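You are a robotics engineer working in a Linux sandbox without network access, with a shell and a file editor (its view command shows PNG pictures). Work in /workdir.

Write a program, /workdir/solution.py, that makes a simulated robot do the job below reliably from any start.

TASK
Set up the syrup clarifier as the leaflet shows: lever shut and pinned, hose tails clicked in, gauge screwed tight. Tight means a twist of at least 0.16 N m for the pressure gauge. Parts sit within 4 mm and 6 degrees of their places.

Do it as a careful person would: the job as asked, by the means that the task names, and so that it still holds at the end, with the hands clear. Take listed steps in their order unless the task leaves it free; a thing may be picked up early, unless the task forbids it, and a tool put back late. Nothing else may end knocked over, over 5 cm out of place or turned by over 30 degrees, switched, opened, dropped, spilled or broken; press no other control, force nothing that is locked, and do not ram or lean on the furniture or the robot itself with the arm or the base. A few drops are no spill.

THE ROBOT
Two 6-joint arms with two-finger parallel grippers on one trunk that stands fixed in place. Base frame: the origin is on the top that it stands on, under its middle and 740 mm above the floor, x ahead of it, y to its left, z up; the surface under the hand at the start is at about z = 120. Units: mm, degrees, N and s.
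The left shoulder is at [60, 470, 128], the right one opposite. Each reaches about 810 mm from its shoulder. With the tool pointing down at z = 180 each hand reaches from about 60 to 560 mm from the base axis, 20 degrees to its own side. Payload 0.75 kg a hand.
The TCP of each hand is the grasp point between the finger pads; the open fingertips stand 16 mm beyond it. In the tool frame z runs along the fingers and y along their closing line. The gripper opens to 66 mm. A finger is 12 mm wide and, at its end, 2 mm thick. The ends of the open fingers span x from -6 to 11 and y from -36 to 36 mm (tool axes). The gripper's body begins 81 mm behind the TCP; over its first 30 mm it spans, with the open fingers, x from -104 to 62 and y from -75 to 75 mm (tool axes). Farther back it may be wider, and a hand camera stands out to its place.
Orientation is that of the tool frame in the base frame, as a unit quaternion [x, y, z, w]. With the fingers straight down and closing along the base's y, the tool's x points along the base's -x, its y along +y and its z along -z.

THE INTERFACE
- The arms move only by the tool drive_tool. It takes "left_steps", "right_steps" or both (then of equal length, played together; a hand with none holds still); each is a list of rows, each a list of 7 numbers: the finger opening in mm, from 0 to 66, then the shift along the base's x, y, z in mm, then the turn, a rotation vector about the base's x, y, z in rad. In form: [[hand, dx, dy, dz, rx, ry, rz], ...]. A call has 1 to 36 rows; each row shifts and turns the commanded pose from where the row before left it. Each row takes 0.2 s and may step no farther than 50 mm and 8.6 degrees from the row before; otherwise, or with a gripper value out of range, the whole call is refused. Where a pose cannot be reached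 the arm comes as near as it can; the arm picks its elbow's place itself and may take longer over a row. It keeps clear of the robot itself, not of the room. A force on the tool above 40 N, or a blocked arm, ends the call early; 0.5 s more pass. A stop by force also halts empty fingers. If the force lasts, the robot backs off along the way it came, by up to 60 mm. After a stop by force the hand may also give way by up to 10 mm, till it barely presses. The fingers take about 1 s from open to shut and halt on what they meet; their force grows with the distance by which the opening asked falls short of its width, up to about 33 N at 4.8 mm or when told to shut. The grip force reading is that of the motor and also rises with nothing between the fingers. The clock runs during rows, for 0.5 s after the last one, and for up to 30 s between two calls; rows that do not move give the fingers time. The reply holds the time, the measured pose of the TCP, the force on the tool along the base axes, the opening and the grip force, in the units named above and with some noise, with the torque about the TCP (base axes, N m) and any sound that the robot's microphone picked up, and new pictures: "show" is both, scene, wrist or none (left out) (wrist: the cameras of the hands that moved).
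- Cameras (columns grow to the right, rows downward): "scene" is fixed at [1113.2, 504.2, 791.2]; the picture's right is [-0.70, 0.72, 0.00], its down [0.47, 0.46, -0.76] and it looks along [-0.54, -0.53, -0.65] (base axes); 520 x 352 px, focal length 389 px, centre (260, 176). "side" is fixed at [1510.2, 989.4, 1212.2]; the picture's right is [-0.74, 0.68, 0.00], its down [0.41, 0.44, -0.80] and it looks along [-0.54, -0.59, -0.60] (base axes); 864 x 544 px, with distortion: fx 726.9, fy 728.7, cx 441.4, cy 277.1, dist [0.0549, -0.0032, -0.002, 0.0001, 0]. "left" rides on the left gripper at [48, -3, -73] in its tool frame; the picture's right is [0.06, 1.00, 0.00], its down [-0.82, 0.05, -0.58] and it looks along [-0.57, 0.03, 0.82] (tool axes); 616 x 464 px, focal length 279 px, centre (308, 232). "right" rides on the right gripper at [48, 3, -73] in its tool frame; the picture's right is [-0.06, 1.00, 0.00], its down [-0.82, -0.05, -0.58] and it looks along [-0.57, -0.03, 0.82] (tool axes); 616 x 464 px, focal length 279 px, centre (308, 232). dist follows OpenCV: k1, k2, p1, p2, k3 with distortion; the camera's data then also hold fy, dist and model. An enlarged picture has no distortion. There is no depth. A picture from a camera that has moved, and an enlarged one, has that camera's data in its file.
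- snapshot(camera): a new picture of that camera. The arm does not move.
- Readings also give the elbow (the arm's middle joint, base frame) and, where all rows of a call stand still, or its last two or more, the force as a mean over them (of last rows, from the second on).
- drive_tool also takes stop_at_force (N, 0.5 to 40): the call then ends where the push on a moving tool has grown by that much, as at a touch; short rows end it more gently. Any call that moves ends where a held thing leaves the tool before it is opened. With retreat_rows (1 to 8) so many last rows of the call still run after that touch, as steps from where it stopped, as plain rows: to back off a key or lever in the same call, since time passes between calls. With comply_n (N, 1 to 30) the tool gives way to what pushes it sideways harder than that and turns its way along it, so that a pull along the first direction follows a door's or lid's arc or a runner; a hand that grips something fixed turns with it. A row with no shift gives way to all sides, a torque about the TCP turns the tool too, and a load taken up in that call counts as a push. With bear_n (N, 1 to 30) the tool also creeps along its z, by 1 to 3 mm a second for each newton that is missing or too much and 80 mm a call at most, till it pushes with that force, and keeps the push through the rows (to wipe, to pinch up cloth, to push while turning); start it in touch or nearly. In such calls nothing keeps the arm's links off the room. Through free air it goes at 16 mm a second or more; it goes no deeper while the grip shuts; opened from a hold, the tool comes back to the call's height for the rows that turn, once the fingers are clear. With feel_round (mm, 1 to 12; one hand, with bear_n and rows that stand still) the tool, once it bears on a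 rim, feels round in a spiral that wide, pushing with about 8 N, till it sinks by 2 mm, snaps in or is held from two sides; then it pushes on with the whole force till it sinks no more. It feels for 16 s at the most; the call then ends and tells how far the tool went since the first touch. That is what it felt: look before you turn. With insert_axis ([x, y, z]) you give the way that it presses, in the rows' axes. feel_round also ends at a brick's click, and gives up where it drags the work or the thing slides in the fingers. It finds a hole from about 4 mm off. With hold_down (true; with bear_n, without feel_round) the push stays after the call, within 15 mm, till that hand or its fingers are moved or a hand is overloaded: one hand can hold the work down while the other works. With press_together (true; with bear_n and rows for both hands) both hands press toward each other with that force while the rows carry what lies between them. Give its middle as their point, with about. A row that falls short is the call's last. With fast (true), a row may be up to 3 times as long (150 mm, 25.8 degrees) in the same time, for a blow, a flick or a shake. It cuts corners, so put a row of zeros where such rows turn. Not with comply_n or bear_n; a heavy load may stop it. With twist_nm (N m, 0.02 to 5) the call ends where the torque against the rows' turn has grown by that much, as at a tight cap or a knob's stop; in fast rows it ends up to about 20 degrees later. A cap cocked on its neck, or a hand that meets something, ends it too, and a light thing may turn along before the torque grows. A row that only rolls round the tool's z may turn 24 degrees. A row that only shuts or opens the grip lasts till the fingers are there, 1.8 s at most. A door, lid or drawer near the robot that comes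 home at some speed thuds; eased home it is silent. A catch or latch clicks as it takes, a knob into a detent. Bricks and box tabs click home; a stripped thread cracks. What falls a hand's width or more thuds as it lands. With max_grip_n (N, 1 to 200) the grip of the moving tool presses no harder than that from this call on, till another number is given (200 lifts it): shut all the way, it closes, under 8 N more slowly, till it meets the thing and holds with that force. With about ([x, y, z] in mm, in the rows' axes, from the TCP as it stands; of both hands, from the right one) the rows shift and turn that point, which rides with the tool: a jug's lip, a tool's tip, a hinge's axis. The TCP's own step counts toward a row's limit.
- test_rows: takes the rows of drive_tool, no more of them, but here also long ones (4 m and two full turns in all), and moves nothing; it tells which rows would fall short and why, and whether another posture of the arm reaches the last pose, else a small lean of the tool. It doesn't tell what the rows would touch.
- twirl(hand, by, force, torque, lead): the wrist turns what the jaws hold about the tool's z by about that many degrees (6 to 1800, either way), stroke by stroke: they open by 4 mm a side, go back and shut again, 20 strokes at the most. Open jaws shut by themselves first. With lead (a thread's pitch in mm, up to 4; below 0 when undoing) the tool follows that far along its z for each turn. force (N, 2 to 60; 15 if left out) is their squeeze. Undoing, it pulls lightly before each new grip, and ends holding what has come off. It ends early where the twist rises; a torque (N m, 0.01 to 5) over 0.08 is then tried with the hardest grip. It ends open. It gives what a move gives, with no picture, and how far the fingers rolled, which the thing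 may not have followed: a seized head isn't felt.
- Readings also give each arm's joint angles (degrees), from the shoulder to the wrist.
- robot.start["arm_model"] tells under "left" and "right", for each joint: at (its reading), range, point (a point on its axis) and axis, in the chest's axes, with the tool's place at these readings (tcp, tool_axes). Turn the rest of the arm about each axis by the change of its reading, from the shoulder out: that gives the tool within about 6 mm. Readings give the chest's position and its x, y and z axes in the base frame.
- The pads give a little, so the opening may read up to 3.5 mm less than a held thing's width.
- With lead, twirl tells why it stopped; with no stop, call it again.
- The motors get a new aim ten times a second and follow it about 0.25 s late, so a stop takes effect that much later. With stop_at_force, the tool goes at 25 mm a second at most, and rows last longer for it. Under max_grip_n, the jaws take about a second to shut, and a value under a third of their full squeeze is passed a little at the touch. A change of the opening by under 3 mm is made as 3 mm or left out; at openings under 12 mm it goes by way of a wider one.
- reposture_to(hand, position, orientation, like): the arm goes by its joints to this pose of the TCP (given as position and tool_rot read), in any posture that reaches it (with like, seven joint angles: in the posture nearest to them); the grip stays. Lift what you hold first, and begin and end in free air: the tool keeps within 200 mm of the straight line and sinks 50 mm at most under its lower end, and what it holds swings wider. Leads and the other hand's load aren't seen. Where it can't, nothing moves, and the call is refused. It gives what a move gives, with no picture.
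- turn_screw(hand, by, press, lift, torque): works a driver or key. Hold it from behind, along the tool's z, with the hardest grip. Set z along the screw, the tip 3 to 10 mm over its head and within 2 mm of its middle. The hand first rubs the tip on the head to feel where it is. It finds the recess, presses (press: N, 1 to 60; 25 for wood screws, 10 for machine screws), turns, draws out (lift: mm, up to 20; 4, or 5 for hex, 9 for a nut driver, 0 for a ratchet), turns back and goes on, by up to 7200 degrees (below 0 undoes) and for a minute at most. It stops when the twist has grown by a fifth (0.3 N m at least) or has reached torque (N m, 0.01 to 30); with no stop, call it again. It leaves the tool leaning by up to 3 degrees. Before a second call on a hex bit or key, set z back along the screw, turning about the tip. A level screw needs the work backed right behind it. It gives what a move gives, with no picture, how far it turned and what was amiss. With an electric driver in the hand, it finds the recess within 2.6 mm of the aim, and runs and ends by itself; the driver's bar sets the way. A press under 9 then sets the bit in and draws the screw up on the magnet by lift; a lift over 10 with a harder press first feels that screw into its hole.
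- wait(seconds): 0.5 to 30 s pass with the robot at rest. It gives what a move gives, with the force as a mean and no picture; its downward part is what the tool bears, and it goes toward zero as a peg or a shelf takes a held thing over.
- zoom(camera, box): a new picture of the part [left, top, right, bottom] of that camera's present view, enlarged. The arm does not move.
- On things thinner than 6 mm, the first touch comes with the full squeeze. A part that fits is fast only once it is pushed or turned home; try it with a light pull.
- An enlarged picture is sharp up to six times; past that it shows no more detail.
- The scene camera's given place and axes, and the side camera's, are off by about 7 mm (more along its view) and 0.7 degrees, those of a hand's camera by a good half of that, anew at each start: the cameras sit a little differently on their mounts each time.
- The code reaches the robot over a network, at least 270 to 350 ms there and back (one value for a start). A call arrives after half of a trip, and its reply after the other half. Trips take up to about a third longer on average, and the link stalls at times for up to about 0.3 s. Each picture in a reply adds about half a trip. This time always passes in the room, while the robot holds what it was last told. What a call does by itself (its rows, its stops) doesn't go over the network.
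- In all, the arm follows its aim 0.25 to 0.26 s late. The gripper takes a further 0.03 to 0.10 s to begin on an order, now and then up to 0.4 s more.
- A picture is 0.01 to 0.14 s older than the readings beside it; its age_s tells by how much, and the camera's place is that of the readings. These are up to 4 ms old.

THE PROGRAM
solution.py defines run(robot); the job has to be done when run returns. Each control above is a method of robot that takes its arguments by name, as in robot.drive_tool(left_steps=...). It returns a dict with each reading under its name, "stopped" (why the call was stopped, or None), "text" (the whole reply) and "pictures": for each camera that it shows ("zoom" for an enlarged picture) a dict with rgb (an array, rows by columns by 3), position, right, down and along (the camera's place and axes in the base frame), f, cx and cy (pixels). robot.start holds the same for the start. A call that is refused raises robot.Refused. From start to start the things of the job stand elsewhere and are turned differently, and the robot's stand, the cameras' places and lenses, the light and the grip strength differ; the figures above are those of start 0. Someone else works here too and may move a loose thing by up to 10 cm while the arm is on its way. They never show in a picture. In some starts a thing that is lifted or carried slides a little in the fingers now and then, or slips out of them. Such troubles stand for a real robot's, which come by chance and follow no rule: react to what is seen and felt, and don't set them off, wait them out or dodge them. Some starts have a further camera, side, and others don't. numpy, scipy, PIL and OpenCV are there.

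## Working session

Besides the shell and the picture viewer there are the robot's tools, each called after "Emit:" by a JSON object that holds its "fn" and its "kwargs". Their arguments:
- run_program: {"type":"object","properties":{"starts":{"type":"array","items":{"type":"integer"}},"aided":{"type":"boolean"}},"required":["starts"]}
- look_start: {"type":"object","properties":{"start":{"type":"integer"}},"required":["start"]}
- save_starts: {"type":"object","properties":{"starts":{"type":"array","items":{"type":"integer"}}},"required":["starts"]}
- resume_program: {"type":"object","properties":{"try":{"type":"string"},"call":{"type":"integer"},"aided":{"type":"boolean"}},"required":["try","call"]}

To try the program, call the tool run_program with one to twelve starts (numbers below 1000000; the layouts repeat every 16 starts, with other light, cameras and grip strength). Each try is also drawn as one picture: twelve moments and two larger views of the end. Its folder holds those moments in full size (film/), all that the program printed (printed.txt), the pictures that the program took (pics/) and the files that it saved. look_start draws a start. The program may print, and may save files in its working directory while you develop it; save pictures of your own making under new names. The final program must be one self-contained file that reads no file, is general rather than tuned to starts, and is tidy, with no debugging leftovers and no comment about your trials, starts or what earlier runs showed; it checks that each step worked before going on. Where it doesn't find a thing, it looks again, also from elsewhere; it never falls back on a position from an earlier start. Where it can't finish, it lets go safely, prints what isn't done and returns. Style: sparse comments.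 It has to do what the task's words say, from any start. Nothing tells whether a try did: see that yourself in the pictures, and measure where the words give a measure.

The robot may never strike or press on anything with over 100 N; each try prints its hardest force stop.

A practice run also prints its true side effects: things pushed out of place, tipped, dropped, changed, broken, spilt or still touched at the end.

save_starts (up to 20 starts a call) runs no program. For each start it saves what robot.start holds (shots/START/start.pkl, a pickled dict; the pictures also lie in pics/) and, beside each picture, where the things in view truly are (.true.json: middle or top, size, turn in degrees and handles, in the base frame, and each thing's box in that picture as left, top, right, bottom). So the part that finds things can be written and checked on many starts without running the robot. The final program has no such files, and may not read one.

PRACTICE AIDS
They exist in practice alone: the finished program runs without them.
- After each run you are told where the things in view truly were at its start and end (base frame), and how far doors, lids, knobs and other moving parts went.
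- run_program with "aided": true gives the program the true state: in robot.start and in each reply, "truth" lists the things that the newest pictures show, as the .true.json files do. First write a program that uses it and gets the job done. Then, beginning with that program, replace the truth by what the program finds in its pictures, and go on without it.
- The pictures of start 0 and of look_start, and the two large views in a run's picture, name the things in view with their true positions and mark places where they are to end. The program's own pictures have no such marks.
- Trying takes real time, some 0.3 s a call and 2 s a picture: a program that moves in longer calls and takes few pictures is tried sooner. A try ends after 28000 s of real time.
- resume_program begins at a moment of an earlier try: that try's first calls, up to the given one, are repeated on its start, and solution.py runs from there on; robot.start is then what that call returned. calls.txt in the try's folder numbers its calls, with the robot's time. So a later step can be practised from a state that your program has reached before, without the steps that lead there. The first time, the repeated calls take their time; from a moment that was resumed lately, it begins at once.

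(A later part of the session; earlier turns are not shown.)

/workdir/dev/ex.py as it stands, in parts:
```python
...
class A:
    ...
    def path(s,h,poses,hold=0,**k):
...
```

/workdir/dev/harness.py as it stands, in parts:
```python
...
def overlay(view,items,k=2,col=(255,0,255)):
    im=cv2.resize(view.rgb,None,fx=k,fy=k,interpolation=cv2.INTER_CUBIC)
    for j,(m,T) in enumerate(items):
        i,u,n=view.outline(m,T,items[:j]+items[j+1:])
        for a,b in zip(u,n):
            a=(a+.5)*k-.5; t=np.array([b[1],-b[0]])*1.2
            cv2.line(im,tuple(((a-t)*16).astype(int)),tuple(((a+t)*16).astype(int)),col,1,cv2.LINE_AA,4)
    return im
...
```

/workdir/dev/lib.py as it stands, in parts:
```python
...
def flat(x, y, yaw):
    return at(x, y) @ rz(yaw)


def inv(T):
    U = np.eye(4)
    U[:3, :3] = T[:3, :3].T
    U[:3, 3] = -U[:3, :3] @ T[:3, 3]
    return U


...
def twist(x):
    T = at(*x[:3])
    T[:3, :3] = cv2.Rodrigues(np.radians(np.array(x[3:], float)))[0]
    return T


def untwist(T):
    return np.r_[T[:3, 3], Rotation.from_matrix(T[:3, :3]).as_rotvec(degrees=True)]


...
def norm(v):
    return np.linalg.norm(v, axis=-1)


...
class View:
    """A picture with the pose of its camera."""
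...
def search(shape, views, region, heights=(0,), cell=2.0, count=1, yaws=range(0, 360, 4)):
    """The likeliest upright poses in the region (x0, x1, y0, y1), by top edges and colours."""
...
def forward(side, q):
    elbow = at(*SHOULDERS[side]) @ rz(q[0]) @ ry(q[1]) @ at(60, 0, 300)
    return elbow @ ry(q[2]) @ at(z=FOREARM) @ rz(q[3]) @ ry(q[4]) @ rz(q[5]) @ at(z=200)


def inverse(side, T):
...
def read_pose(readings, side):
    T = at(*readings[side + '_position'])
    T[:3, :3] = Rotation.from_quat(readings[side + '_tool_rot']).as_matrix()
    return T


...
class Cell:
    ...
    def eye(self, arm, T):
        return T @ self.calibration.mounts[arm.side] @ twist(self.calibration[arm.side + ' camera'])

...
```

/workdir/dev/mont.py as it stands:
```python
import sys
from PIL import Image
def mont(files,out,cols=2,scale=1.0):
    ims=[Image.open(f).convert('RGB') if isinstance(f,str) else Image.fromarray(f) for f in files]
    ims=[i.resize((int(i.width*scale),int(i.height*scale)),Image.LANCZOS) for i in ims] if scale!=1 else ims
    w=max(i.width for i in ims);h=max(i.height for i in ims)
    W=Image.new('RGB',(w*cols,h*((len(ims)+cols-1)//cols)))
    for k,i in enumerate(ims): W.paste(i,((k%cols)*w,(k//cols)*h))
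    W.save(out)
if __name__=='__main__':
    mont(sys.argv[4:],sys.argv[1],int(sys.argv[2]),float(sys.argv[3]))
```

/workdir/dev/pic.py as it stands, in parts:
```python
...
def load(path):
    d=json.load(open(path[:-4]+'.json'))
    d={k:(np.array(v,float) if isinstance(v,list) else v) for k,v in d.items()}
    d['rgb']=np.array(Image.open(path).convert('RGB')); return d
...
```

```bash
cd /workdir; ls runs runs/012_start5 shots/5 shots/5/pics; grep -E "^START|drip|lock pin|clarif" notes_starts.txt | cut -c1-140 | head -70
```

```text
runs:
002_start3
003_start3
004_start3
005_start0
006_start0
007_start0
008_start0
009_start0
010_start0
011_start0
011_start5
011_start8
012_start5

runs/012_start5:
calls.txt
ck_survey.pkl
film
film.png
log.pkl
pics
printed.txt
solution.py
views.pkl

shots/5:
pics
start.pkl

shots/5/pics:
000_left.json
000_left.png
000_left.true.json
000_right.json
000_right.png
000_right.true.json
000_scene.json
000_scene.png
000_scene.true.json
000_side.json
000_side.png
000_side.true.json
START 0 [327.4, 132.5, 266.3] [328.8, -715.8, 255.6] [0.0, -0.1, 128.0] [1.0, 0.0004, 0.0] [1113.2  504.2  791.2] 389.2 279.2 279.2 ['scene'
    0 {'name': 'drip pan', 'centre': [501.0, 220.0, 31.0], 'size': [67.0, 153.0, 40.0], 'yaw': 44.0, 'tilt': 0}
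    0 {'name': 'lock pin', 'centre': [622.0, 363.0, 19.0], 'size': [16.0, 16.0, 42.0], 'yaw': -98.0, 'tilt': 90}
    0 {'name': 'syrup clarifier', 'centre': [540.0, 5.0, 71.0], 'size': [238.0, 175.0, 142.0], 'yaw': 90.0, 'tilt': 0}
START 1 [330.0, 125.2, 267.1] [265.0, -641.2, 284.5] [0.1, -0.0, 128.2] [1.0, 0.0004, 0.0] [ 773.1  815.6 1156.7] 476.9 279.2 279.2 ['scene'
    1 {'name': 'drip pan', 'centre': [537.0, 241.0, 31.0], 'size': [67.0, 153.0, 40.0], 'yaw': -79.0, 'tilt': 0}
    1 {'name': 'lock pin', 'centre': [682.0, 353.0, 12.0], 'size': [16.0, 16.0, 42.0], 'yaw': 33.0, 'tilt': 102}
    1 {'name': 'syrup clarifier', 'centre': [536.0, 46.0, 71.0], 'size': [238.0, 175.0, 142.0], 'yaw': 168.0, 'tilt': 0}
START 2 [320.1, 148.4, 267.3] [330.1, -123.5, 267.0] [0.1, -0.1, 127.9] [1.0, 0.0004, 0.0] [ 839.3 -507.1  870.3] 401.4 279.2 279.2 ['scene'
    2 {'name': 'clarifier leaflet', 'centre': [225.0, -56.0, 133.0], 'size': [420.0, 193.0, 265.0], 'yaw': 93.0, 'tilt': 0}
    2 {'name': 'clarifier plate rack', 'centre': [480.0, -287.0, 48.0], 'size': [300.0, 160.0, 96.0], 'yaw': 98.0, 'tilt': 0}
    2 {'name': 'drip pan', 'centre': [459.0, 250.0, 31.0], 'size': [67.0, 153.0, 40.0], 'yaw': -81.0, 'tilt': 0}
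    2 {'name': 'lock pin', 'centre': [591.0, 286.0, 14.0], 'size': [16.0, 16.0, 42.0], 'yaw': 81.0, 'tilt': 111}
    2 {'name': 'syrup clarifier', 'centre': [497.0, 32.0, 71.0], 'size': [238.0, 175.0, 142.0], 'yaw': -19.0, 'tilt': 0}
START 3 [364.3, 669.4, 255.8] [279.4, -760.2, 258.1] [0.1, -0.2, 128.0] [1.0, 0.0, 0.0] [1351.9  314.4 1088.9] 383.4 279.2 279.2 ['scene', '
    3 {'name': 'drip pan', 'centre': [650.0, 107.0, 31.0], 'size': [67.0, 153.0, 40.0], 'yaw': 69.0, 'tilt': 8}
    3 {'name': 'lock pin', 'centre': [525.0, 139.0, 19.0], 'size': [16.0, 16.0, 42.0], 'yaw': 118.0, 'tilt': 90}
    3 {'name': 'syrup clarifier', 'centre': [540.0, -102.0, 71.0], 'size': [238.0, 175.0, 142.0], 'yaw': 85.0, 'tilt': 0}
START 4 [347.5, 692.6, 259.7] [301.5, -742.3, 258.4] [-0.1, -0.1, 127.9] [1.0, 0.0004, 0.0] [1306.4 1069.5 1026.7] 483.6 279.2 279.2 ['scene
    4 {'name': 'drip pan', 'centre': [506.0, 162.0, 31.0], 'size': [67.0, 153.0, 40.0], 'yaw': -123.0, 'tilt': 0}
    4 {'name': 'lock pin', 'centre': [637.0, 345.0, 21.0], 'size': [16.0, 16.0, 42.0], 'yaw': -139.0, 'tilt': 0}
    4 {'name': 'syrup clarifier', 'centre': [513.0, -52.0, 71.0], 'size': [238.0, 175.0, 142.0], 'yaw': 94.0, 'tilt': 0}
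START 5 [260.0, 125.9, 295.2] [332.6, -117.0, 265.6] [-0.1, 0.0, 128.1] [1.0, 0.0, 0.0] [1175.1  904.3 1437.1] 483.6 279.2 279.2 ['scene', '
    5 {'name': 'clarifier leaflet', 'centre': [199.0, 18.0, 133.0], 'size': [420.0, 193.0, 265.0], 'yaw': 89.0, 'tilt': 0}
    5 {'name': 'drip pan', 'centre': [559.0, 229.0, 30.0], 'size': [67.0, 153.0, 40.0], 'yaw': 72.0, 'tilt': 7}
    5 {'name': 'lock pin', 'centre': [386.0, 269.0, 19.0], 'size': [16.0, 16.0, 42.0], 'yaw': 163.0, 'tilt': 90}
    5 {'name': 'syrup clarifier', 'centre': [468.0, 3.0, 71.0], 'size': [238.0, 175.0, 142.0], 'yaw': 89.0, 'tilt': 0}
START 6 [321.8, 144.8, 267.3] [327.1, -131.4, 267.2] [-0.1, 0.1, 128.1] [1.0, 0.0004, 0.0] [ 977.2  499.6 1206.8] 483.6 279.2 279.2 ['scene'
    6 {'name': 'clarifier leaflet', 'centre': [192.0, 3.0, 133.0], 'size': [420.0, 193.0, 265.0], 'yaw': 83.0, 'tilt': 0}
    6 {'name': 'drip pan', 'centre': [451.0, 277.0, 31.0], 'size': [67.0, 153.0, 40.0], 'yaw': -89.0, 'tilt': 0}
    6 {'name': 'lock pin', 'centre': [545.0, 190.0, 21.0], 'size': [16.0, 16.0, 42.0], 'yaw': -4.0, 'tilt': 0}
    6 {'name': 'syrup clarifier', 'centre': [455.0, 23.0, 71.0], 'size': [238.0, 175.0, 142.0], 'yaw': 68.0, 'tilt': 0}
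START 7 [341.7, 88.2, 265.9] [305.0, -739.5, 257.8] [0.1, 0.1, 127.9] [1.0, 0.0004, 0.0] [1415.3  629.7  945.4] 483.6 279.2 279.2 ['scene', 
    7 {'name': 'drip pan', 'centre': [539.0, 157.0, 29.0], 'size': [67.0, 153.0, 40.0], 'yaw': -88.0, 'tilt': 17}
    7 {'name': 'lock pin', 'centre': [468.0, 377.0, 8.0], 'size': [16.0, 16.0, 42.0], 'yaw': -82.0, 'tilt': 90}
    7 {'name': 'syrup clarifier', 'centre': [517.0, -41.0, 71.0], 'size': [238.0, 175.0, 142.0], 'yaw': 87.0, 'tilt': 0}
START 8 [337.5, 102.0, 266.9] [305.8, -738.5, 256.5] [0.1, 0.1, 127.9] [1.0, 0.0, 0.0] [1140.3 -848.2  851.6] 395.2 279.2 279.2 ['scene', 'r
    8 {'name': 'drip pan', 'centre': [638.0, 139.0, 29.0], 'size': [67.0, 153.0, 40.0], 'yaw': -93.0, 'tilt': 15}
    8 {'name': 'lock pin', 'centre': [672.0, 348.0, 21.0], 'size': [16.0, 16.0, 42.0], 'yaw': -37.0, 'tilt': 0}
    8 {'name': 'syrup clarifier', 'centre': [491.0, -41.0, 71.0], 'size': [238.0, 175.0, 142.0], 'yaw': -93.0, 'tilt': 0}
START 9 [326.2, 133.6, 266.7] [326.6, -717.6, 259.8] [0.1, 0.2, 128.1] [1.0, 0.0004, 0.0] [1012.4 -763.9  927.8] 483.6 279.2 279.2 ['scene',
    9 {'name': 'drip pan', 'centre': [500.0, 199.0, 31.0], 'size': [67.0, 153.0, 40.0], 'yaw': -123.0, 'tilt': 0}
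    9 {'name': 'lock pin', 'centre': [646.0, 310.0, 21.0], 'size': [16.0, 16.0, 42.0], 'yaw': -103.0, 'tilt': 0}
    9 {'name': 'syrup clarifier', 'centre': [534.0, -22.0, 71.0], 'size': [238.0, 175.0, 142.0], 'yaw': -3.0, 'tilt': 0}
START 10 [335.0, 111.4, 267.2] [317.5, -727.3, 258.1] [-0.1, -0.1, 128.1] [1.0, 0.0004, 0.0] [1013.   461.1  913.6] 381.8 279.2 279.2 ['scen
    10 {'name': 'drip pan', 'centre': [545.0, 211.0, 31.0], 'size': [67.0, 153.0, 40.0], 'yaw': 79.0, 'tilt': 0}
    10 {'name': 'lock pin', 'centre': [516.0, 358.0, 19.0], 'size': [16.0, 16.0, 42.0], 'yaw': 27.0, 'tilt': 90}
    10 {'name': 'syrup clarifier', 'centre': [528.0, 4.0, 71.0], 'size': [238.0, 175.0, 142.0], 'yaw': 166.0, 'tilt': 0}
START 11 [337.1, 104.6, 266.6] [320.3, -725.1, 259.2] [0.1, -0.1, 128.0] [1.0, 0.0004, 0.0] [  756.2 -1034.1   790.1] 476.4 279.2 279.2 ['sc
    11 {'name': 'drip pan', 'centre': [607.0, 174.0, 29.0], 'size': [67.0, 153.0, 40.0], 'yaw': 91.0, 'tilt': 14}
    11 {'name': 'lock pin', 'centre': [445.0, 342.0, 21.0], 'size': [16.0, 16.0, 42.0], 'yaw': -86.0, 'tilt': 0}
    11 {'name': 'syrup clarifier', 'centre': [518.0, -18.0, 71.0], 'size': [238.0, 175.0, 142.0], 'yaw': -172.0, 'tilt': 0}
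START 12 [321.2, 146.2, 266.4] [340.7, -701.6, 257.3] [0.2, -0.1, 128.1] [1.0, 0.0, 0.0] [1208.   397.4  823.1] 459.8 279.2 279.2 ['scene', 
    12 {'name': 'drip pan', 'centre': [514.0, 300.0, 31.0], 'size': [67.0, 153.0, 40.0], 'yaw': 87.0, 'tilt': 0}
    12 {'name': 'lock pin', 'centre': [595.0, 235.0, 21.0], 'size': [16.0, 16.0, 42.0], 'yaw': -143.0, 'tilt': 0}
    12 {'name': 'syrup clarifier', 'centre': [527.0, 21.0, 71.0], 'size': [238.0, 175.0, 142.0], 'yaw': 76.0, 'tilt': 0}
START 13 [322.6, 143.6, 266.2] [346.9, -694.0, 254.4] [-0.1, -0.0, 127.9] [1.0, 0.0004, 0.0] [1468.3  700.6  882.1] 483.6 279.2 279.2 ['scen
    13 {'name': 'drip pan', 'centre': [604.0, 236.0, 29.0], 'size': [67.0, 153.0, 40.0], 'yaw': -96.0, 'tilt': 11}
    13 {'name': 'lock pin', 'centre': [645.0, 345.0, 8.0], 'size': [16.0, 16.0, 42.0], 'yaw': 170.0, 'tilt': 90}
    13 {'name': 'syrup clarifier', 'centre': [541.0, 54.0, 71.0], 'size': [238.0, 175.0, 142.0], 'yaw': 93.0, 'tilt': 0}
START 14 [340.1, 93.2, 266.4] [315.8, -729.2, 259.0] [0.0, 0.1, 127.9] [1.0, 0.0, 0.0] [1109.6  876.2  885.2] 483.6 279.2 279.2 ['scene', 'r
    14 {'name': 'drip pan', 'centre': [505.0, 250.0, 31.0], 'size': [67.0, 153.0, 40.0], 'yaw': 86.0, 'tilt': 0}
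    14 {'name': 'lock pin', 'centre': [449.0, 199.0, 21.0], 'size': [16.0, 16.0, 42.0], 'yaw': -105.0, 'tilt': 0}
    14 {'name': 'syrup clarifier', 'centre': [461.0, -36.0, 71.0], 'size': [238.0, 175.0, 142.0], 'yaw': 103.0, 'tilt': 0}
START 15 [279.3, 72.1, 266.6] [306.6, -737.7, 257.1] [0.1, -0.1, 128.0] [1.0, 0.0004, 0.0] [ 952.9  342.7 1033.7] 323.7 279.2 279.2 ['scene'
    15 {'name': 'drip pan', 'centre': [645.0, 151.0, 30.0], 'size': [67.0, 153.0, 40.0], 'yaw': -85.0, 'tilt': 19}
    15 {'name': 'lock pin', 'centre': [502.0, 323.0, 19.0], 'size': [16.0, 16.0, 42.0], 'yaw': 114.0, 'tilt': 90}
    15 {'name': 'syrup clarifier', 'centre': [557.0, -43.0, 71.0], 'size': [238.0, 175.0, 142.0], 'yaw': 24.0, 'tilt': 0}
```

View /workdir/start0/pics/000_side.png

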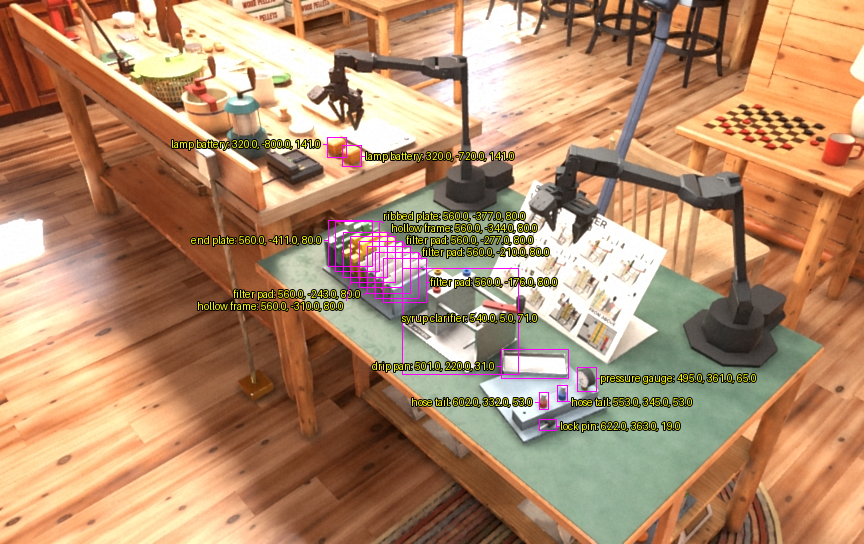

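```bash
cd /workdir; ls -la pics | head -60; cat dev/t14.py; sed -n 1,60p runs/012_start5/printed.txt | cut -c1-200
```

```text
total 14672
drwxr-xr-x 2 agent agent    4096 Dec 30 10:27 .
drwxr-xr-x 8 agent agent    4096 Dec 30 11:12 ..
-rw-r--r-- 1 agent agent 5379671 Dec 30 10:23 all_scene.png
-rw-r--r-- 1 agent agent 2444806 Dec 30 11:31 m.png
-rw-r--r-- 1 agent agent 4152462 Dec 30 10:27 m2.png
-rw-r--r-- 1 agent agent 3032658 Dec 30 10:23 some_side.png
from dims import *
V,tray=pickle.load(open('runs/012_start5/views.pkl','rb'))
def pan(w=33.5,l=75,h=14,t=1.3,c=3,tw=14,t0=75,t1=78,th=40):
    o=[(-w+c,-l),(w-c,-l),(w,-l+c),(w,l-c),(w-c,l),(-w+c,l),(-w,l-c),(-w,-l+c)]
    return [prism(o,0,h,smooth=True),box(-tw,tw,-t1,-t0,2,th)]
vs=[v for n,v in V if n=='pan']
S=Shape(pan()); print([(s,untwist(T)) for s,T in search(S,vs[:1],(500,620,170,290),heights=(6,),count=2,cell=1.5)])
T=search(S,vs[:1],(500,620,170,290),heights=(6,),count=1,cell=1.5)[0][1]
best=max((fit(S,T@rx(a),vs,spread_of(5,5,5,3,2,3),radii=(20,14,10,8,6,4)) for a in (-7,0,7)),key=lambda f:f[2]); print(best[2])
d,T,S=dims(pan,dict(w=33.5,l=75,h=14,c=3,tw=14,t0=75,t1=78,th=40),best[0],vs,2.)
out=[overlay(v,[(S,T)],1) for v in vs]
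def pin(r=8,h=14,top=18,r1=6.3,s=2.8,l=20,tip=24,r2=1.6):
    return [rod(0,0,r2,-tip,-l,top=s),rod(0,0,s,-l,0),rod(0,0,r,0,h),rod(0,0,r,h,top,top=r1)]
vs=[v for n,v in V if n=='pin']; S=Shape(pin(),1.)
best=max((fit(S,at(388,267,19)@rz(a)@ry(90),vs,spread_of(5,5,5,8,8,.1),radii=(30,20,14,10,8,6,4)) for a in range(0,360,20)),key=lambda f:f[2]); print(best[2])
d,T,S=dims(pin,dict(r=8,h=14,top=18,r1=6.3,s=2.8,l=20,tip=24,r2=1.6),best[0],vs,.7,pose_sd=(5,5,5,3,3,.01))
out+=[overlay(v,[(S,T)],1) for v in vs]
def tr(kx=20,ky=101,kz=41.3,ry_=-35.4,ly=15,gy=75,cr=9.6,cz=14.4,n=4.8,nz=22,b=5.6,bz=28.5,b1=4.6,tz=35,gr=21,gz=34,t0=-10,t1=10,hx=7.5):
    P=[box(-146,38.6,-111,111,0,11),box(-kx,kx,-ky,ky,11,kz)]
    for y in (ry_,ly): P+=moved(at(0,y,kz),[rod(0,0,cr,0,cz),rod(0,0,n,cz,nz),rod(0,0,b,nz,bz,top=b1),rod(0,0,b,bz,tz,top=b1)])
    a=np.arange(6)*np.pi/3
    return P+moved(at(0,gy,kz),[prism(np.c_[np.cos(a),np.sin(a)]*hx,0,15),rod(0,0,gr,t0,t1).moved(at(z=gz)@rx(90))])
import inspect
vs=[v for n,v in V if n=='gauge']
d,T,S=dims(tr,{k:p.default for k,p in inspect.signature(tr).parameters.items()},tray,vs,1.,fixed=('ry_','kz'),pose_sd=(2,2,2,.1,.1,1),radii=(10,8,6,5,4,3,3,2.5,2.5))
out+=[overlay(v,[(S,T)],1) for v in vs]
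mont(out,'pics/m.png',4,.78)
fingers 0.58 [ 0.39 -2.24 -0.09  0.21 -0.2   0.45]
fingers 0.52 [-3.83 -0.06  0.86  0.09  0.14 -0.15]
find press 1.87 [448. -16.  88.]
observe press scene True 0.89 [-4.93  3.79 -6.92 -0.03  0.18  0.88]
find rack 1.35 [ 490. -294.   88.]
observe rack scene True 0.78 [ 2.43 -3.2   4.92 -0.04  0.27 -1.14]
find tray 1.3 [440. 386.  88.]
observe tray scene True 0.76 [-0.9   1.47 -0.04 -0.09 -0.15 -0.38]
leaflet 0.59 [174.84  20.13   0.25  -0.36  -0.18  88.99]
observe rack right True 0.8 [ 7.55 -9.55  3.98 -1.2  -2.35 -0.78]
observe rack right True 0.77 [ 3.71  2.38 -0.05 -0.01 -0.68  0.22]
observe rack right False 0.8 [-1.1  -2.26  1.45 -0.55 -0.04  0.06]
observe rack right False 0.77 [ 1.48 -1.02  0.58 -0.28 -0.41  0.27]
observe press right False 0.82 [-1.42 -0.48  0.13  0.11 -0.06  0.06]
observe press right False 0.88 [-0.08 -0.66 -0.66  0.04 -0.2   0.09]
observe press right False 0.88 [ 0.42  0.1  -0.2   0.05 -0.3   0.24]
observe tray left True 0.77 [-12.31  -4.71  -6.82   1.9    2.74  -0.29]
observe tray left True 0.72 [-14.11  -7.44   8.38  -1.09   1.51  -1.35]
observe tray left False 0.78 [ 1.84 -2.62  2.   -0.53 -0.31  0.27]
observe tray left False 0.73 [ 0.4   0.05 -0.48 -0.05  0.05 -0.05]
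observe press left False 0.79 [ 3.71 -2.07  1.3  -0.34 -0.15 -0.1 ]
observe press left False 0.75 [ 1.44 -1.16  0.38 -0.19  0.08  0.04]
observe press left False 0.82 [ 0.24 -0.49  0.32 -0.07  0.34  0.06]
CHECKPOINT survey call 50 t 171.1
[  -1.92    0.06    0.04    3.25   -1.34   -1.97    1.78    1.07   -0.82    0.04    0.31   -0.13   -0.27   -0.05    0.35   -1.43    2.12   -0.26   -0.3    -2.5    -3.9    -0.3    -0.01    0.09
  -29.27  -12.26    0.36   -0.23    0.63    0.43  451.58  -26.16   88.2   490.72 -305.11   86.06  450.    371.78   86.72]
observe tray left False 0.43 [ 1.07 -0.09 -0.18  0.01 -0.03 -0.01]
observe tray left True 0.48 [ 1.16  1.56 -0.03  0.   -0.    0.02]
observe tray left False 0.53 [ 0.94  1.11 -1.26 -0.08 -0.22 -0.17]
observe tray left False 0.08 [ 0.03  0.02 -0.04  0.01 -0.01  0.  ]
observe tray left True 0.39 [-13.71   2.02   2.01  -0.18   0.48  -2.03]
observe tray left False 0.8 [-0.48  1.51 -1.15 -0.02 -0.09 -0.03]
observe tray left False 0.79 [ 0.35  1.56 -0.37  0.06 -0.05  0.  ]
observe tray left False 0.41 [ 0.62  0.43 -0.43  0.   -0.08 -0.06]
observe tray left True 0.4 [ 0.89  0.8  -0.15  0.   -0.03 -0.02]
observe tray left False 0.74 [ 0.6  -0.97 -0.48 -0.05 -0.06  0.03]
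observe tray left False 0.78 [-0.11 -0.92  0.15 -0.07 -0.09 -0.01]
observe tray left False 0.79 [ 0.39 -0.43 -0.61 -0.01  0.13 -0.01]
observe tray left False 0.72 [-0.32 -0.73 -0.82 -0.17  0.16 -0.05]
observe tray left False 0.87 [-1.11 -1.15 -0.33 -0.23 -0.12 -0.19]
observe tray left False 0.8 [-0.42 -0.67 -0.18 -0.19  0.32  0.1 ]
[0.2 0.1 1.4] [ 0.1 -0.3 -1. ] [-0.2 -0.3 -1.5] [ 1.1  0.8 -1.1] [ 0.6  0.7 -0.9] [0.1 0.8 1.4] [-0.2 -0.1  4.4]
[0.3 1.1 0.4] [-0.8  0.2  0.1] [-0.9  0.1 -0.2] [1.5 0.2 0. ] [ 0.6  0.4 -1.3] [ 0.1 -0.5  1.9] [1.2 0.3 1.1]
[-0.1  0.5  2.6] [-0.3 -0.  -0.2] [-0.9 -0.5 -1. ] [ 0.9  0.2 -0. ] [1.3 0.1 0.5] [1.1 0.7 0.6] [ 1.3 -0.4  1. ]
[-0.6  0.1  1.5] [ 0.4  0.5 -1. ] [ 0.4  0.6 -1.9] [ 0.1  0.6 -2.2] [ 0.2 -1.3  3.9] [ 0.1 -1.4  3.9] [-0.3 -1.8  4.1]
[-0.6 -0.6  1.8] [-0.7  0.  -0.5] [-0.8  0.2 -1.1] [-0.1  0.9 -1.9] [0.8 0.5 0.7] [ 1.3 -0.5  3.4] [ 1.  -1.4  3. ]
[ 1.1  0.9 -3.8] [-0.6 -0.4 -0.6] [-0.2 -0.1  1. ] [0.2 0.1 3. ] [-0.6 -0.5 -3.1] [-1.4  0.2 -2.1] [-1.5 -0.1 -1.8]
[-0.6  0.5  1.5] [-0.5 -0.2 -0.4] [-0.8 -1.7 -2.2] [ 0.2  0.9 -3. ] [0.5 0.9 0.7] [ 0.3 -0.1  6.1] [-0.2 -0.4  4.5]
[ 0.4 -0.   1.7] [ 0.2 -0.2 -1. ] [-1.  -0.2 -1.2] [-1.2  0.5 -0.3] [1.7 1.2 0.3] [1.5 0.6 1.4] [ 1.9 -0.9  1.7]
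```

```bash
cd /workdir; cat dev/t13.py | head -40; cat > dev/t15.py <<'E'
import sys; sys.path.insert(0,'/workdir/dev')
from harness import *
np.set_printoptions(suppress=True,precision=2,linewidth=200)
def jac(side,q):
    T=forward(side,q); J=[]
    for e in np.eye(6)*1e-3:
        U=forward(side,q+e); J.append(np.r_[(U[:3,3]-T[:3,3])/1000,np.radians(untwist(U@inv(T))[3:])]/np.radians(1e-3))
    return np.array(J).T
E_,Tq=[],[]
for f in ('runs/012_start5','runs/011_start0','runs/011_start8'):
  L=pickle.load(open(f+'/log.pkl','rb'))
  for l in L:
    if l['name']!='drive_tool' or l['n']<7: continue
    for h in l['sides']:
        r=l['r']; q=inverse(h,read_pose(r,h)); qc=inverse(h,l[h]['cmd'])
        tau=jac(h,q).T@np.r_[r[h+'_ft_force'],r[h+'_moment']]
        E_.append(np.radians(qc-q)); Tq.append(tau)
E_,Tq=np.array(E_),np.array(Tq)
for j in range(6):
    A=np.c_[E_[:,j],np.ones(len(E_))]; k=np.linalg.lstsq(A,Tq[:,j],rcond=None)[0]
    print(j,k,np.corrcoef(E_[:,j],Tq[:,j])[0,1].round(2),'tau sd',Tq[:,j].std().round(2),'err sd deg',np.degrees(E_[:,j].std()).round(2))
E
python3 dev/t15.py; cat runs/009_start0/solution.py | head -60; cut -c1-260 runs/009_start0/printed.txt | head -70
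```

```text
from harness import *
import sys
np.set_printoptions(suppress=True,linewidth=200,precision=2)
A=[]
for run in sys.argv[1:]:
    log=pickle.load(open(f'runs/{run}/log.pkl','rb'))
    for h in SHOULDERS:
        synced=False
        for e in log:
            if e['name']=='reposture_to' and e['k']['hand']==h: synced=True; continue
            if synced and h in e['sides'] and not e['r']['stopped']:
                T=read_pose(e['r'],h); q=inverse(h,T); c=inverse(h,e[h]['cmd']); r=norm((T[:3,3]-110*T[:3,2]-SHOULDERS[h])[:2])/600
                A.append(np.r_[q-c,e[h]['play'],r])
A=np.array(A)
for j in range(6):
    X=np.c_[np.ones(len(A)),A[:,6+j],A[:,12]-1,A[:,6+j]*(A[:,12]-1)]
    for k in (2,4):
        b=np.linalg.lstsq(X[:,:k],A[:,j],rcond=None)[0]; print(j,b,(A[:,j]-X[:,:k]@b).std().round(2),end='   ')
    print()
0 [-28.87  -0.08] -0.22 tau sd 0.43 err sd deg 0.19
1 [-23.22  -0.34] -0.45 tau sd 0.7 err sd deg 0.78
2 [-37.34  -0.21] -0.43 tau sd 1.15 err sd deg 0.75
3 [1.2 0. ] 0.05 tau sd 0.14 err sd deg 0.36
4 [22.15  0.12] 0.22 tau sd 0.81 err sd deg 0.47
5 [-0.45 -0.01] -0.09 tau sd 0.04 err sd deg 0.38
import sys; sys.path.insert(0,'/workdir/dev')
from ex import *
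def run(robot):
    a=A(robot); h='right'
    def tr():
        r=robot.snapshot(camera='side')
        print([ (t['name'],t['centre'],t.get('yaw')) for t in r.get('truth',[]) if 'clarifier' in t['name']])
    a.jgo('left',[330,400,280],tool(0,0))
    R=tool(90,40,180) if abs(ik(h,[527,-80,120],tool(90,40,180))[0][5])<abs(ik(h,[527,-80,120],tool(90,40,0))[0][5]) else tool(90,40,0)
    R=tool(90,40,0)
    a.jgo(h,[420,-400,280],tool(0,10))
    p=np.array([527.5,-72,120])
    a.jgo(h,p-R[:,2]*90,R,hold=2,show='wrist')
    a.go(h,p,step=15,hold=2,show='wrist')
    a.go(h,w=0,hold=6,show='both'); tr()
    for i in range(4):
        p=p+[-20,0,0]
        a.go(h,p,step=5,hold=2); tr()
    for i in range(3):
        p=p+[-10,20,0]
        a.go(h,p,step=5,hold=2); tr()
    a.go(h,w=66,hold=6,show='both')
    a.go(h,p-R[:,2]*90+[0,0,30]); tr()
jgo [330 400 280] [ 15. -15.  96.  -0.  99.  15.] 449
 left t 2.3 [330.4 401.  282.9] err [0.4 1.  2.9] [-0.5  0.3  0.2] F [4.8, 0.3, 3.3] [0.04, 0.08, 0.04] w 66.1 0.1 q [13.9, -14.2, 0.0, 94.8, 0.6, 99.7, 14.2] None
jgo [ 420 -400  280] [12. -5. 86. -2. 89. 12.] 482
 right t 5.0 [ 420.9 -399.7  275.8] err [ 0.9  0.3 -4.2] [-0.9  0.7  0.1] F [5.1, 1.4, 2.6] [0.0, 0.08, 0.02] w 66.1 0.0 q [12.6, -3.8, 0.0, 85.9, -2.9, 89.1, 12.2] None
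jgo [ 528. -130.  189.] [ 24.  33.  58.  38.  74. -72.] 556
 right t 9.0 [ 526.1 -131.5  186.2] err [-1.4 -1.6 -2.7] [ 0.   0.6 -0.7] F [-6.4, -3.6, -1.5] [0.0, 0.03, 0.01] w 66.1 0.0 q [24.3, 32.5, 0.0, 59.4, 37.7, 73.2, -71.3] None
 right t 11.7 [524.7 -76.5 115.7] err [-2.8 -4.5 -4.3] [-0.3  0.5 -0.5] F [-6.4, -3.4, -0.1] [-0.05, 0.03, 0.06] w 66.1 0.0 q [29.7, 40.4, 0.0, 58.9, 38.1, 64.2, -71.7] None
 right t 14.5 [529.4 -79.  116.1] err [ 1.9 -7.  -3.9] [-0.2  0.2 -1. ] F [-5.3, -4.2, -0.4] [0.1, -0.33, -0.28] w 35.7 33.4 q [29.4, 40.5, 0.0, 58.6, 38.0, 63.9, -71.7] None
[('syrup clarifier', [540.0, 5.0, 71.0], 90.0), ('clarifier plate rack', [560.0, -295.0, 48.0], 90.0)]
 right t 17.3 [523.5 -82.7 115.4] err [ 16.  -10.7  -4.6] [ 0.6 -0.3 -2.9] F [17.9, 9.0, 1.0] [0.03, -0.01, -0.05] w 35.7 33.0 q [29.5, 37.6, 0.0, 64.3, 39.2, 60.0, -72.6] None
[('syrup clarifier', [536.0, 1.0, 71.0], 88.0), ('clarifier plate rack', [560.0, -295.0, 48.0], 90.0)]
 right t 19.8 [510.4 -90.7 114.5] err [ 22.9 -18.7  -5.5] [ 0.7 -0.  -4.4] F [18.7, 7.7, 0.5] [0.03, -0.04, -0.29] w 35.7 32.8 q [29.5, 33.9, 0.0, 71.1, 40.2, 56.8, -73.4] None
[('syrup clarifier', [529.0, -7.0, 71.0], 84.0), ('clarifier plate rack', [560.0, -295.0, 48.0], 90.0)]
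 right t 22.3 [496.7 -97.3 114. ] err [ 29.2 -25.3  -6. ] [ 0.5  0.5 -5.8] F [22.0, 8.1, 0.1] [0.0, 0.42, 0.06] w 36.0 32.5 q [29.8, 30.5, 0.0, 77.0, 40.9, 54.3, -73.5] None
[('syrup clarifier', [520.0, -13.0, 71.0], 81.0), ('clarifier plate rack', [560.0, -295.0, 48.0], 90.0)]
 right t 24.8 [480.7 -99.  113.5] err [ 33.2 -27.   -6.5] [ 0.5 -0.1 -6. ] F [22.6, 7.2, -0.5] [0.03, 0.1, -0.19] w 36.0 33.1 q [30.7, 27.5, 0.0, 82.2, 41.6, 51.5, -74.5] None
[('syrup clarifier', [506.0, -15.0, 71.0], 79.0), ('clarifier plate rack', [559.0, -298.0, 48.0], 90.0)]
 right t 27.4 [480.2 -98.5 113.5] err [ 42.7 -46.5  -6.5] [-0.7 -0.3 -6.4] F [4.4, -12.5, 0.1] [0.08, 0.08, 0.02] w 36.0 32.9 q [31.2, 27.4, 0.0, 81.9, 39.6, 51.4, -72.6] None
[('syrup clarifier', [506.0, -15.0, 71.0], 79.0), ('clarifier plate rack', [559.0, -298.0, 48.0], 90.0)]
 right t 29.7 [478.1 -93.  112.2] err [0. 0. 0.] [0. 0. 0.] F [6.0, 7.1, 0.5] [-0.23, 0.23, 0.0] w 35.4 30.7 q [32.1, 27.5, 0.0, 81.6, 38.6, 50.8, -70.0] stopped in row 6 (right hand): the arm was blocked; the commanded pose is now the measured one
[('syrup clarifier', [504.0, -11.0, 71.0], 79.0), ('clarifier plate rack', [559.0, -298.0, 48.0], 90.0)]
 right t 35.6 [455.6 -54.5 111.5] err [ 38.1 -42.5  -8.5] [-1.7  0.9 -5.9] F [-2.7, -14.2, 0.0] [-0.03, 0.09, -0.39] w 34.5 27.9 q [38.9, 27.4, 0.0, 81.3, 31.8, 45.6, -55.0] None
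[('syrup clarifier', [489.0, 18.0, 71.0], 72.0), ('clarifier leaflet', [251.0, 121.0, 133.0], 87.0)]
 right t 38.7 [443.  -40.9 113.4] err [ 25.5 -28.9  -6.6] [-1.4  0.8 -4. ] F [-2.5, -12.4, -4.1] [-0.03, 0.07, -0.45] w 66.1 0.0 q [40.7, 27.4, 0.0, 81.0, 32.0, 45.7, -55.0] None
 right t 40.8 [431.4 -59.4 117.9] err [0. 0. 0.] [0. 0. 0.] F [3.3, 2.5, 1.0] [-0.08, 0.0, 0.02] w 66.1 0.1 q [39.2, 27.0, 0.0, 78.9, 30.3, 55.6, -54.6] stopped in row 4 (right hand): the arm was blocked (hand on something outside); the commanded pose is now t
[('syrup clarifier', [481.0, 14.0, 71.0], 69.0), ('clarifier leaflet', [251.0, 121.0, 133.0], 87.0)]
```

```bash
cd /workdir; cat dev/ex.py | head -50; cat > dev/t16.py <<'E'
import sys,re; sys.path.insert(0,'/workdir/dev')
from harness import *
np.set_printoptions(suppress=True,precision=2,linewidth=200)
def jac(side,q):
    T=forward(side,q); J=[]
    for e in np.eye(6)*1e-3:
        U=forward(side,q+e); J.append(np.r_[(U[:3,3]-T[:3,3])/1000,np.radians(untwist(U@inv(T))[3:])]/np.radians(1e-3))
    return np.array(J).T
for run in ('009','010'):
 for line in open(f'runs/{run}_start0/printed.txt'):
    if ' err ' not in line: continue
    h=line.split()[0]
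    v=[np.array([float(x) for x in re.split(r'[ ,]+',s.strip())]) for s in re.findall(r'\[([^\]]*)\]',line)[:6]]
    p,e,er,F,M,q=v; q=q[[0,1,3,4,5,6]]
    if norm(e)<8: continue
    T=forward(h,q); C=twist(np.r_[0,0,0,-er])@T; C[:3,3]=T[:3,3]-e
    d=inverse(h,C)-q; tau=-jac(h,q).T@np.r_[F,M]
    print(run,'lag deg',d,'tau',tau,'k',tau/np.radians(d))
E
python3 dev/t16.py
```

```text
import numpy as np, pickle, time
from kin import *
np.set_printoptions(suppress=True,linewidth=200)
class A:
    def __init__(s,robot):
        s.r=robot; s.last=robot.start; s.w={h:66 for h in SH}; s.log=[]
        s.cmd={h:s.pose(h) for h in s.w}
    def pose(s,h):
        return np.array(s.last[h+'_position']),Rot.from_quat(s.last[h+'_tool_rot']).as_matrix()
    def upd(s,r):
        d=dict(s.last); d.update(r); s.last=d; return r
    def show(s,h,tag=''):
        p,R=s.pose(h); pc,Rc=s.cmd[h]
        print(tag,h,'t',s.last['t'],p,'err',(p-pc).round(1),np.degrees(Rot.from_matrix(R@Rc.T).as_rotvec()).round(1),'F',s.last[h+'_ft_force'],s.last[h+'_moment'],'w',s.last[h+'_width'],s.last[h+'_finger_force'],'q',s.last[h+'_joint angles'],s.last['stopped'])
    def path(s,h,poses,hold=0,**k):
        p0,R0=s.cmd[h]; rows=[]
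        for p,R in poses:
            rows.append([s.w[h],*(p-p0),*Rot.from_matrix(R@R0.T).as_rotvec()]); p0,R0=p,R
        rows+=[[s.w[h],0,0,0,0,0,0]]*hold
        rows=[[float(x) for x in r] for r in rows]
        while rows:
            r=s.upd(s.r.drive_tool(**{h+'_steps':rows[:36]},**k)); rows=rows[36:]
            if r['stopped']: break
        s.cmd[h]=(p0,R0) if not r['stopped'] else s.pose(h); s.show(h)
        return r
    def go(s,h,p=None,R=None,w=None,step=35,ang=7,**k):
        p0,R0=s.cmd[h]
        p=p0 if p is None else np.array(p,float); R=R0 if R is None else R
        if w is not None: s.w[h]=w
        rv=Rot.from_matrix(R@R0.T).as_rotvec()
        n=max(1,int(np.ceil(max(np.linalg.norm(p-p0)/step,np.degrees(np.linalg.norm(rv))/ang))))
        return s.path(h,[(p0+(p-p0)*i/n,Rot.from_rotvec(rv*i/n).as_matrix()@R0) for i in range(1,n+1)],**k)
    def jgo(s,h,p,R,w=None,**k):
        if w is not None: s.w[h]=w
        q0=ik(h,*s.cmd[h])[0]; q1,d=ik(h,p,R)
        print('jgo',np.round(p),q1.round(),round(d))
        n=2
        while True:
            P=[fk(h,q0+(q1-q0)*i/n)[:2] for i in range(n+1)]
            if all(np.linalg.norm(a[0]-b[0])<40 and np.degrees(Rot.from_matrix(a[1]@b[1].T).magnitude())<7.5 for a,b in zip(P,P[1:])): break
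            n+=1
        return s.path(h,P[1:],**k)
    def snap(s,c): return s.r.snapshot(camera=c)['pictures'][c]
    def zoom(s,c,b): return s.r.zoom(camera=c,box=[float(x) for x in b])['pictures']['zoom']
    def zoomat(s,c,P,k,pic=None):
        pic=pic or s.snap(c); u=proj(pic,P); H,W=pic['rgb'].shape[:2]
        u=np.clip(u,[W/k/2,H/k/2],[W-W/k/2,H-H/k/2])
        return s.zoom(c,[u[0]-W/k/2,u[1]-H/k/2,u[0]+W/k/2,u[1]+H/k/2])
def proj(pic,P):
    d=np.array(P,float)-pic['position']
009 lag deg [ 0.61  0.64 -1.83 -0.1   0.97  0.27] tau [ 0.18  0.02 -1.15  0.34 -0.77 -0.  ] k [  16.73    1.45   36.04 -189.05  -45.8    -1.02]
009 lag deg [ 1.62 -0.59 -0.11 -0.55  1.72 -0.14] tau [ 2.82  0.87  4.67 -0.46  3.86 -0.03] k [   99.62   -84.25 -2505.48    48.05   128.49    13.31]
009 lag deg [ 2.71 -0.55 -0.43 -0.83  1.98 -0.33] tau [ 3.91  0.62  4.84 -0.37  4.09 -0.2 ] k [  82.61  -64.09 -642.     25.88  118.3    33.87]
009 lag deg [ 3.67 -0.67 -0.28 -0.66  1.79 -1.08] tau [ 4.6   0.02  5.27 -0.45  4.14 -0.23] k [   71.87    -2.05 -1095.4     38.91   132.88    11.96]
009 lag deg [ 4.08 -0.76 -0.27 -0.7   2.16 -0.45] tau [ 5.54 -0.    5.6  -0.27  4.6  -0.21] k [   77.78     0.17 -1196.62    22.1    122.32    26.93]
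009 lag deg [ 6.24  0.02 -1.04  0.45  0.92  0.33] tau [ 6.88 -0.01 -0.68  1.54  0.49 -0.04] k [ 63.11 -36.28  37.41 195.71  30.7   -7.08]
009 lag deg [ 5.45  0.22 -1.3   1.41 -0.27 -1.3 ] tau [ 4.88 -0.28 -2.91  1.25 -1.11 -0.36] k [ 51.32 -71.84 128.66  50.56 232.37  15.9 ]
009 lag deg [ 3.66  0.15 -0.93  1.16 -0.38 -1.13] tau [ 4.12 -2.56 -4.16  1.31 -1.27 -0.4 ] k [  64.52 -976.34  257.08   65.13  189.14   20.08]
010 lag deg [ 0.07 -1.84  2.32 -1.6  -2.78  1.12] tau [-0.32 -0.21 -0.12 -0.16 -0.03 -0.  ] k [-269.06    6.61   -2.89    5.74    0.67   -0.2 ]
010 lag deg [ 0.07 -2.06  1.98 -1.5  -2.49  1.16] tau [-1.04  0.02  0.44 -0.34  0.43 -0.02] k [-855.45   -0.48   12.75   12.87   -9.87   -1.13]
010 lag deg [ 0.11 -2.34  2.45 -1.75 -3.11  1.52] tau [ 0.34 -1.16 -1.5  -0.16 -0.98 -0.07] k [173.08  28.39 -35.04   5.11  18.14  -2.77]
010 lag deg [ 0.13 -2.5   2.27 -1.53 -2.8   1.37] tau [-0.87 -0.58 -0.32 -0.31 -0.06  0.01] k [-374.75   13.27   -8.14   11.48    1.13    0.37]
010 lag deg [ 0.08 -2.66  2.44 -1.69 -2.84  1.55] tau [-0.11 -1.51 -1.42 -0.25 -0.66 -0.04] k [-71.13  32.57 -33.28   8.63  13.32  -1.65]
010 lag deg [ 0.14 -2.97  2.55 -1.57 -3.    1.34] tau [-0.33  0.1   1.13  0.06  1.1   0.05] k [-137.2    -1.88   25.49   -2.09  -21.05    2.03]
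010 lag deg [ 0.13 -2.53  1.9  -1.76 -2.17  1.36] tau [ 0.08 -0.14  1.24  0.09  1.35 -0.02] k [ 37.35   3.22  37.4   -3.03 -35.76  -0.75]
010 lag deg [ 0.07 -2.71  1.61 -1.66 -2.5   1.33] tau [-0.43 -0.97  0.23 -0.2   0.72 -0.01] k [-346.5    20.58    8.34    6.94  -16.57   -0.27]
010 lag deg [ 0.08 -2.83  1.71 -1.61 -2.65  1.28] tau [-0.22 -1.7  -0.76 -0.19  0.07 -0.  ] k [-151.59   34.44  -25.43    6.9    -1.48   -0.01]
010 lag deg [ 0.22 -3.06  2.39 -1.93 -2.91  1.74] tau [-0.41 -1.42 -0.56 -0.21  0.16  0.01] k [-107.96   26.57  -13.53    6.12   -3.2     0.2 ]
010 lag deg [ 0.02 -3.16  2.34 -1.63 -3.09  1.4 ] tau [-0.39 -1.48 -0.64 -0.25  0.05 -0.02] k [-1015.61    26.79   -15.68     8.96    -0.94    -0.73]
010 lag deg [ 0.23 -3.27  2.68 -1.91 -3.18  1.89] tau [-0.35 -2.09 -1.17 -0.27 -0.15 -0.02] k [-87.82  36.56 -24.94   8.19   2.78  -0.46]
010 lag deg [ 0.03 -3.    2.51 -1.56 -2.84  1.19] tau [ 0.36 -1.18 -0.79 -0.04 -0.2  -0.  ] k [649.11  22.51 -17.93   1.44   3.98  -0.11]
010 lag deg [ 0.12 -3.24  2.87 -2.01 -3.21  1.61] tau [-0.74 -0.47  0.65 -0.17  0.94 -0.01] k [-354.45    8.25   12.89    4.72  -16.83   -0.42]
010 lag deg [ 0.38 -2.81  2.88 -1.79 -2.51  1.74] tau [-0.62 -0.47  0.63 -0.1   0.98  0.  ] k [-92.97   9.65  12.47   3.19 -22.4    0.03]
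010 lag deg [ 0.37 -2.37  2.22 -1.37 -2.35  1.51] tau [ 0.1  -0.26 -0.5  -0.05 -0.37 -0.02] k [ 15.55   6.38 -12.84   2.24   9.08  -0.91]
010 lag deg [ 0.45 -2.16  2.32 -1.25 -2.26  1.19] tau [-0.48  1.21  2.1   0.15  1.58  0.04] k [-61.14 -32.08  51.81  -6.79 -40.22   1.87]
010 lag deg [ 0.26 -3.92  3.51 -1.76 -3.3   1.57] tau [-0.16 -1.44 -0.75 -0.21 -0.06 -0.03] k [-34.68  21.06 -12.26   6.85   1.06  -1.12]
010 lag deg [ 0.27 -3.53  3.22 -1.6  -3.1   1.29] tau [-0.66 -0.57  0.43 -0.2   0.76 -0.03] k [-137.25    9.29    7.65    7.17  -14.02   -1.29]
```

```bash
cd /workdir; cat > dev/truth.py <<'E'
import sys,json,glob; sys.path.insert(0,'/workdir/dev')
from harness import *
from mont import mont
np.set_printoptions(suppress=True,precision=2,linewidth=200)
def truth(s):
    d={}
    for f in sorted(glob.glob(f'/workdir/shots/{s}/pics/*.true.json')):
        j=json.load(open(f)); j=j if isinstance(j,list) else j.get('things',j)
        for t in j: d.setdefault(t['name'],t)
    return d
def start(s): return pickle.load(open(f'/workdir/shots/{s}/start.pkl','rb'))
if __name__=='__main__':
    for s in range(16):
        d=truth(s); print(s,{k:(v['centre'],v.get('yaw')) for k,v in d.items() if 'clarifier' in k or 'tray' in k or 'stand' in k}); 
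    print(sorted({k for s in range(16) for k in truth(s)}))
    print(truth(5)['clarifier leaflet'],truth(5)['lock pin'],truth(5)['syrup clarifier'])
E
python3 dev/truth.py | cut -c1-900; head -30 runs/012_start5/calls.txt | cut -c1-150; ls runs/012_start5/pics | head -20
```

```text
0 {'syrup clarifier': ([540.0, 5.0, 71.0], 90.0)}
1 {'syrup clarifier': ([536.0, 46.0, 71.0], 168.0)}
2 {'syrup clarifier': ([497.0, 32.0, 71.0], -19.0), 'clarifier leaflet': ([225.0, -56.0, 133.0], 93.0), 'clarifier plate rack': ([480.0, -287.0, 48.0], 98.0)}
3 {'syrup clarifier': ([540.0, -102.0, 71.0], 85.0)}
4 {'syrup clarifier': ([513.0, -52.0, 71.0], 94.0)}
5 {'syrup clarifier': ([468.0, 3.0, 71.0], 89.0), 'clarifier leaflet': ([199.0, 18.0, 133.0], 89.0)}
6 {'syrup clarifier': ([455.0, 23.0, 71.0], 68.0), 'clarifier leaflet': ([192.0, 3.0, 133.0], 83.0)}
7 {'syrup clarifier': ([517.0, -41.0, 71.0], 87.0)}
8 {'syrup clarifier': ([491.0, -41.0, 71.0], -93.0)}
9 {'syrup clarifier': ([534.0, -22.0, 71.0], -3.0)}
10 {'syrup clarifier': ([528.0, 4.0, 71.0], 166.0)}
11 {'syrup clarifier': ([518.0, -18.0, 71.0], -172.0)}
12 {'syrup clarifier': ([527.0, 21.0, 71.0], 76.0)}
13 {'syrup clarifier': ([541.0, 54.0, 71.0], 93.0)}
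14 {'syrup clarifier': ([461.0, -36.0, 71.0], 103.0)}
15 {'syrup clarifier': ([557.0, -43.0, 71.0], 24.0)}
['cam lever', 'clarifier leaflet', 'clarifier plate rack', 'drip pan', 'end plate', 'filter pad', 'hollow frame', 'hose tail', 'lamp battery', 'lock pin', 'pressure gauge', 'ribbed plate', 'syrup clarifier']
{'name': 'clarifier leaflet', 'centre': [199.0, 18.0, 133.0], 'size': [420.0, 193.0, 265.0], 'yaw': 89.0, 'tilt': 0, 'foot_top_z': [0.0, 265.0], 'box': [0, 0, 521, 114]} {'name': 'lock pin', 'centre': [386.0, 269.0, 19.0], 'size': [16.0, 16.0, 42.0], 'yaw': 163.0, 'tilt': 90, 'foot_top_z': [9.0, 28.0], 'box': [385, 178, 412, 185]} {'name': 'syrup clarifier', 'centre': [468.0, 3.0, 71.0], 'size': [238.0, 175.0, 142.0], 'yaw': 89.0, 'tilt': 0, 'foot_top_z': [0.0, 142.0], 'box': [95, 152, 296, 304]}
1 4.2 s drive_tool
2 5.3 s reposture_to
3 5.8 s snapshot
4 10.7 s drive_tool
5 11.8 s reposture_to
6 12.2 s snapshot
7 13.0 s zoom
8 14.9 s zoom
9 16.7 s zoom
10 18.3 s zoom
11 21.6 s drive_tool
12 22.1 s snapshot
13 26.4 s drive_tool
14 26.9 s snapshot
15 31.7 s drive_tool
16 32.1 s snapshot
17 40.8 s drive_tool
18 42.9 s drive_tool
19 43.3 s snapshot
20 52.1 s drive_tool
21 55.0 s drive_tool
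22 55.4 s snapshot
23 63.9 s drive_tool
24 67.0 s drive_tool
25 67.4 s snapshot
26 76.2 s drive_tool
27 82.2 s drive_tool
28 82.6 s snapshot
29 88.4 s drive_tool
30 91.0 s drive_tool
000_left.json
000_left.png
000_right.json
000_right.png
000_scene.json
000_scene.png
000_side.json
000_side.png
004_left.json
004_left.png
008_right.json
008_right.png
009_zoom.json
009_zoom.png
010_zoom.json
010_zoom.png
011_zoom.json
011_zoom.png
013_zoom.json
013_zoom.png
```

```bash
cd /workdir; cat > dev/t17.py <<'E'
from truth import *
from PIL import Image
def load(f):
    j=json.load(open(f+'.json')); j=dict(j); j['rgb']=np.array(Image.open(f+'.png').convert('RGB')); return j
out=[]
for run,n in (('012_start5','013'),('011_start0','013'),('011_start8','013')):
    p=load(f'runs/{run}/pics/{n}_zoom'); v=View('scene',p)
    T=search(LEAFLET,[v],(120,360,-200,250),cell=3,yaws=range(50,132,2))[0][1]; print(untwist(T))
    out.append(overlay(v,[(LEAFLET,T)],1.3))
for s in (2,5,6):
    v=View('scene',start(s)['pictures']['scene']); t=truth(s)['clarifier leaflet']
    out.append(overlay(v,[(LEAFLET,flat(*t['centre'][:2],t['yaw']))],1.3))
mont(out,'pics/m.png',3,1)
E
cat runs/012_start5/pics/013_zoom.json; python3 dev/t17.py
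```

```text
{"position": [1175.1, 904.3, 1437.1], "right": [-0.8078, 0.5895, 0.0], "down": [0.4417, 0.6053, -0.6623], "along": [-0.3904, -0.535, -0.7493], "f": 976.9, "cx": 134.5, "cy": 199.6, "age_s": 0.025}[171.  10.   0.   0.   0.  88.]Traceback (most recent call last):
  File "/workdir/dev/t17.py", line 7, in <module>
    p=load(f'runs/{run}/pics/{n}_zoom'); v=View('scene',p)
  File "/workdir/dev/t17.py", line 4, in load
    j=json.load(open(f+'.json')); j=dict(j); j['rgb']=np.array(Image.open(f+'.png').convert('RGB')); return j
                ~~~~^^^^^^^^^^^
FileNotFoundError: [Errno 2] No such file or directory: 'runs/011_start0/pics/013_zoom.json'
```

```bash
cd /workdir; ls runs/011_start0/pics runs/011_start8/pics | grep zoom.png | tr '\n' ' '; sed -i "s/for run,n in .*/for run in ('012_start5','011_start0','011_start8'):\n    n=sorted(glob.glob(f'runs\/{run}\/pics\/*zoom.png'))[3][-12:-9] if run[2]=='2' else sorted(glob.glob(f'runs\/{run}\/pics\/*zoom.png'))[-1][-12:-9]/" dev/t17.py; python3 dev/t17.py
```

```text
009_zoom.png 010_zoom.png 011_zoom.png 012_zoom.png 068_zoom.png 008_zoom.png 009_zoom.png 010_zoom.png 012_zoom.png 064_zoom.png [171.  10.   0.   0.   0.  88.]
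[246. 133.   0.   0.   0.  86.]
[177.  34.   0.   0.   0.  86.]
```

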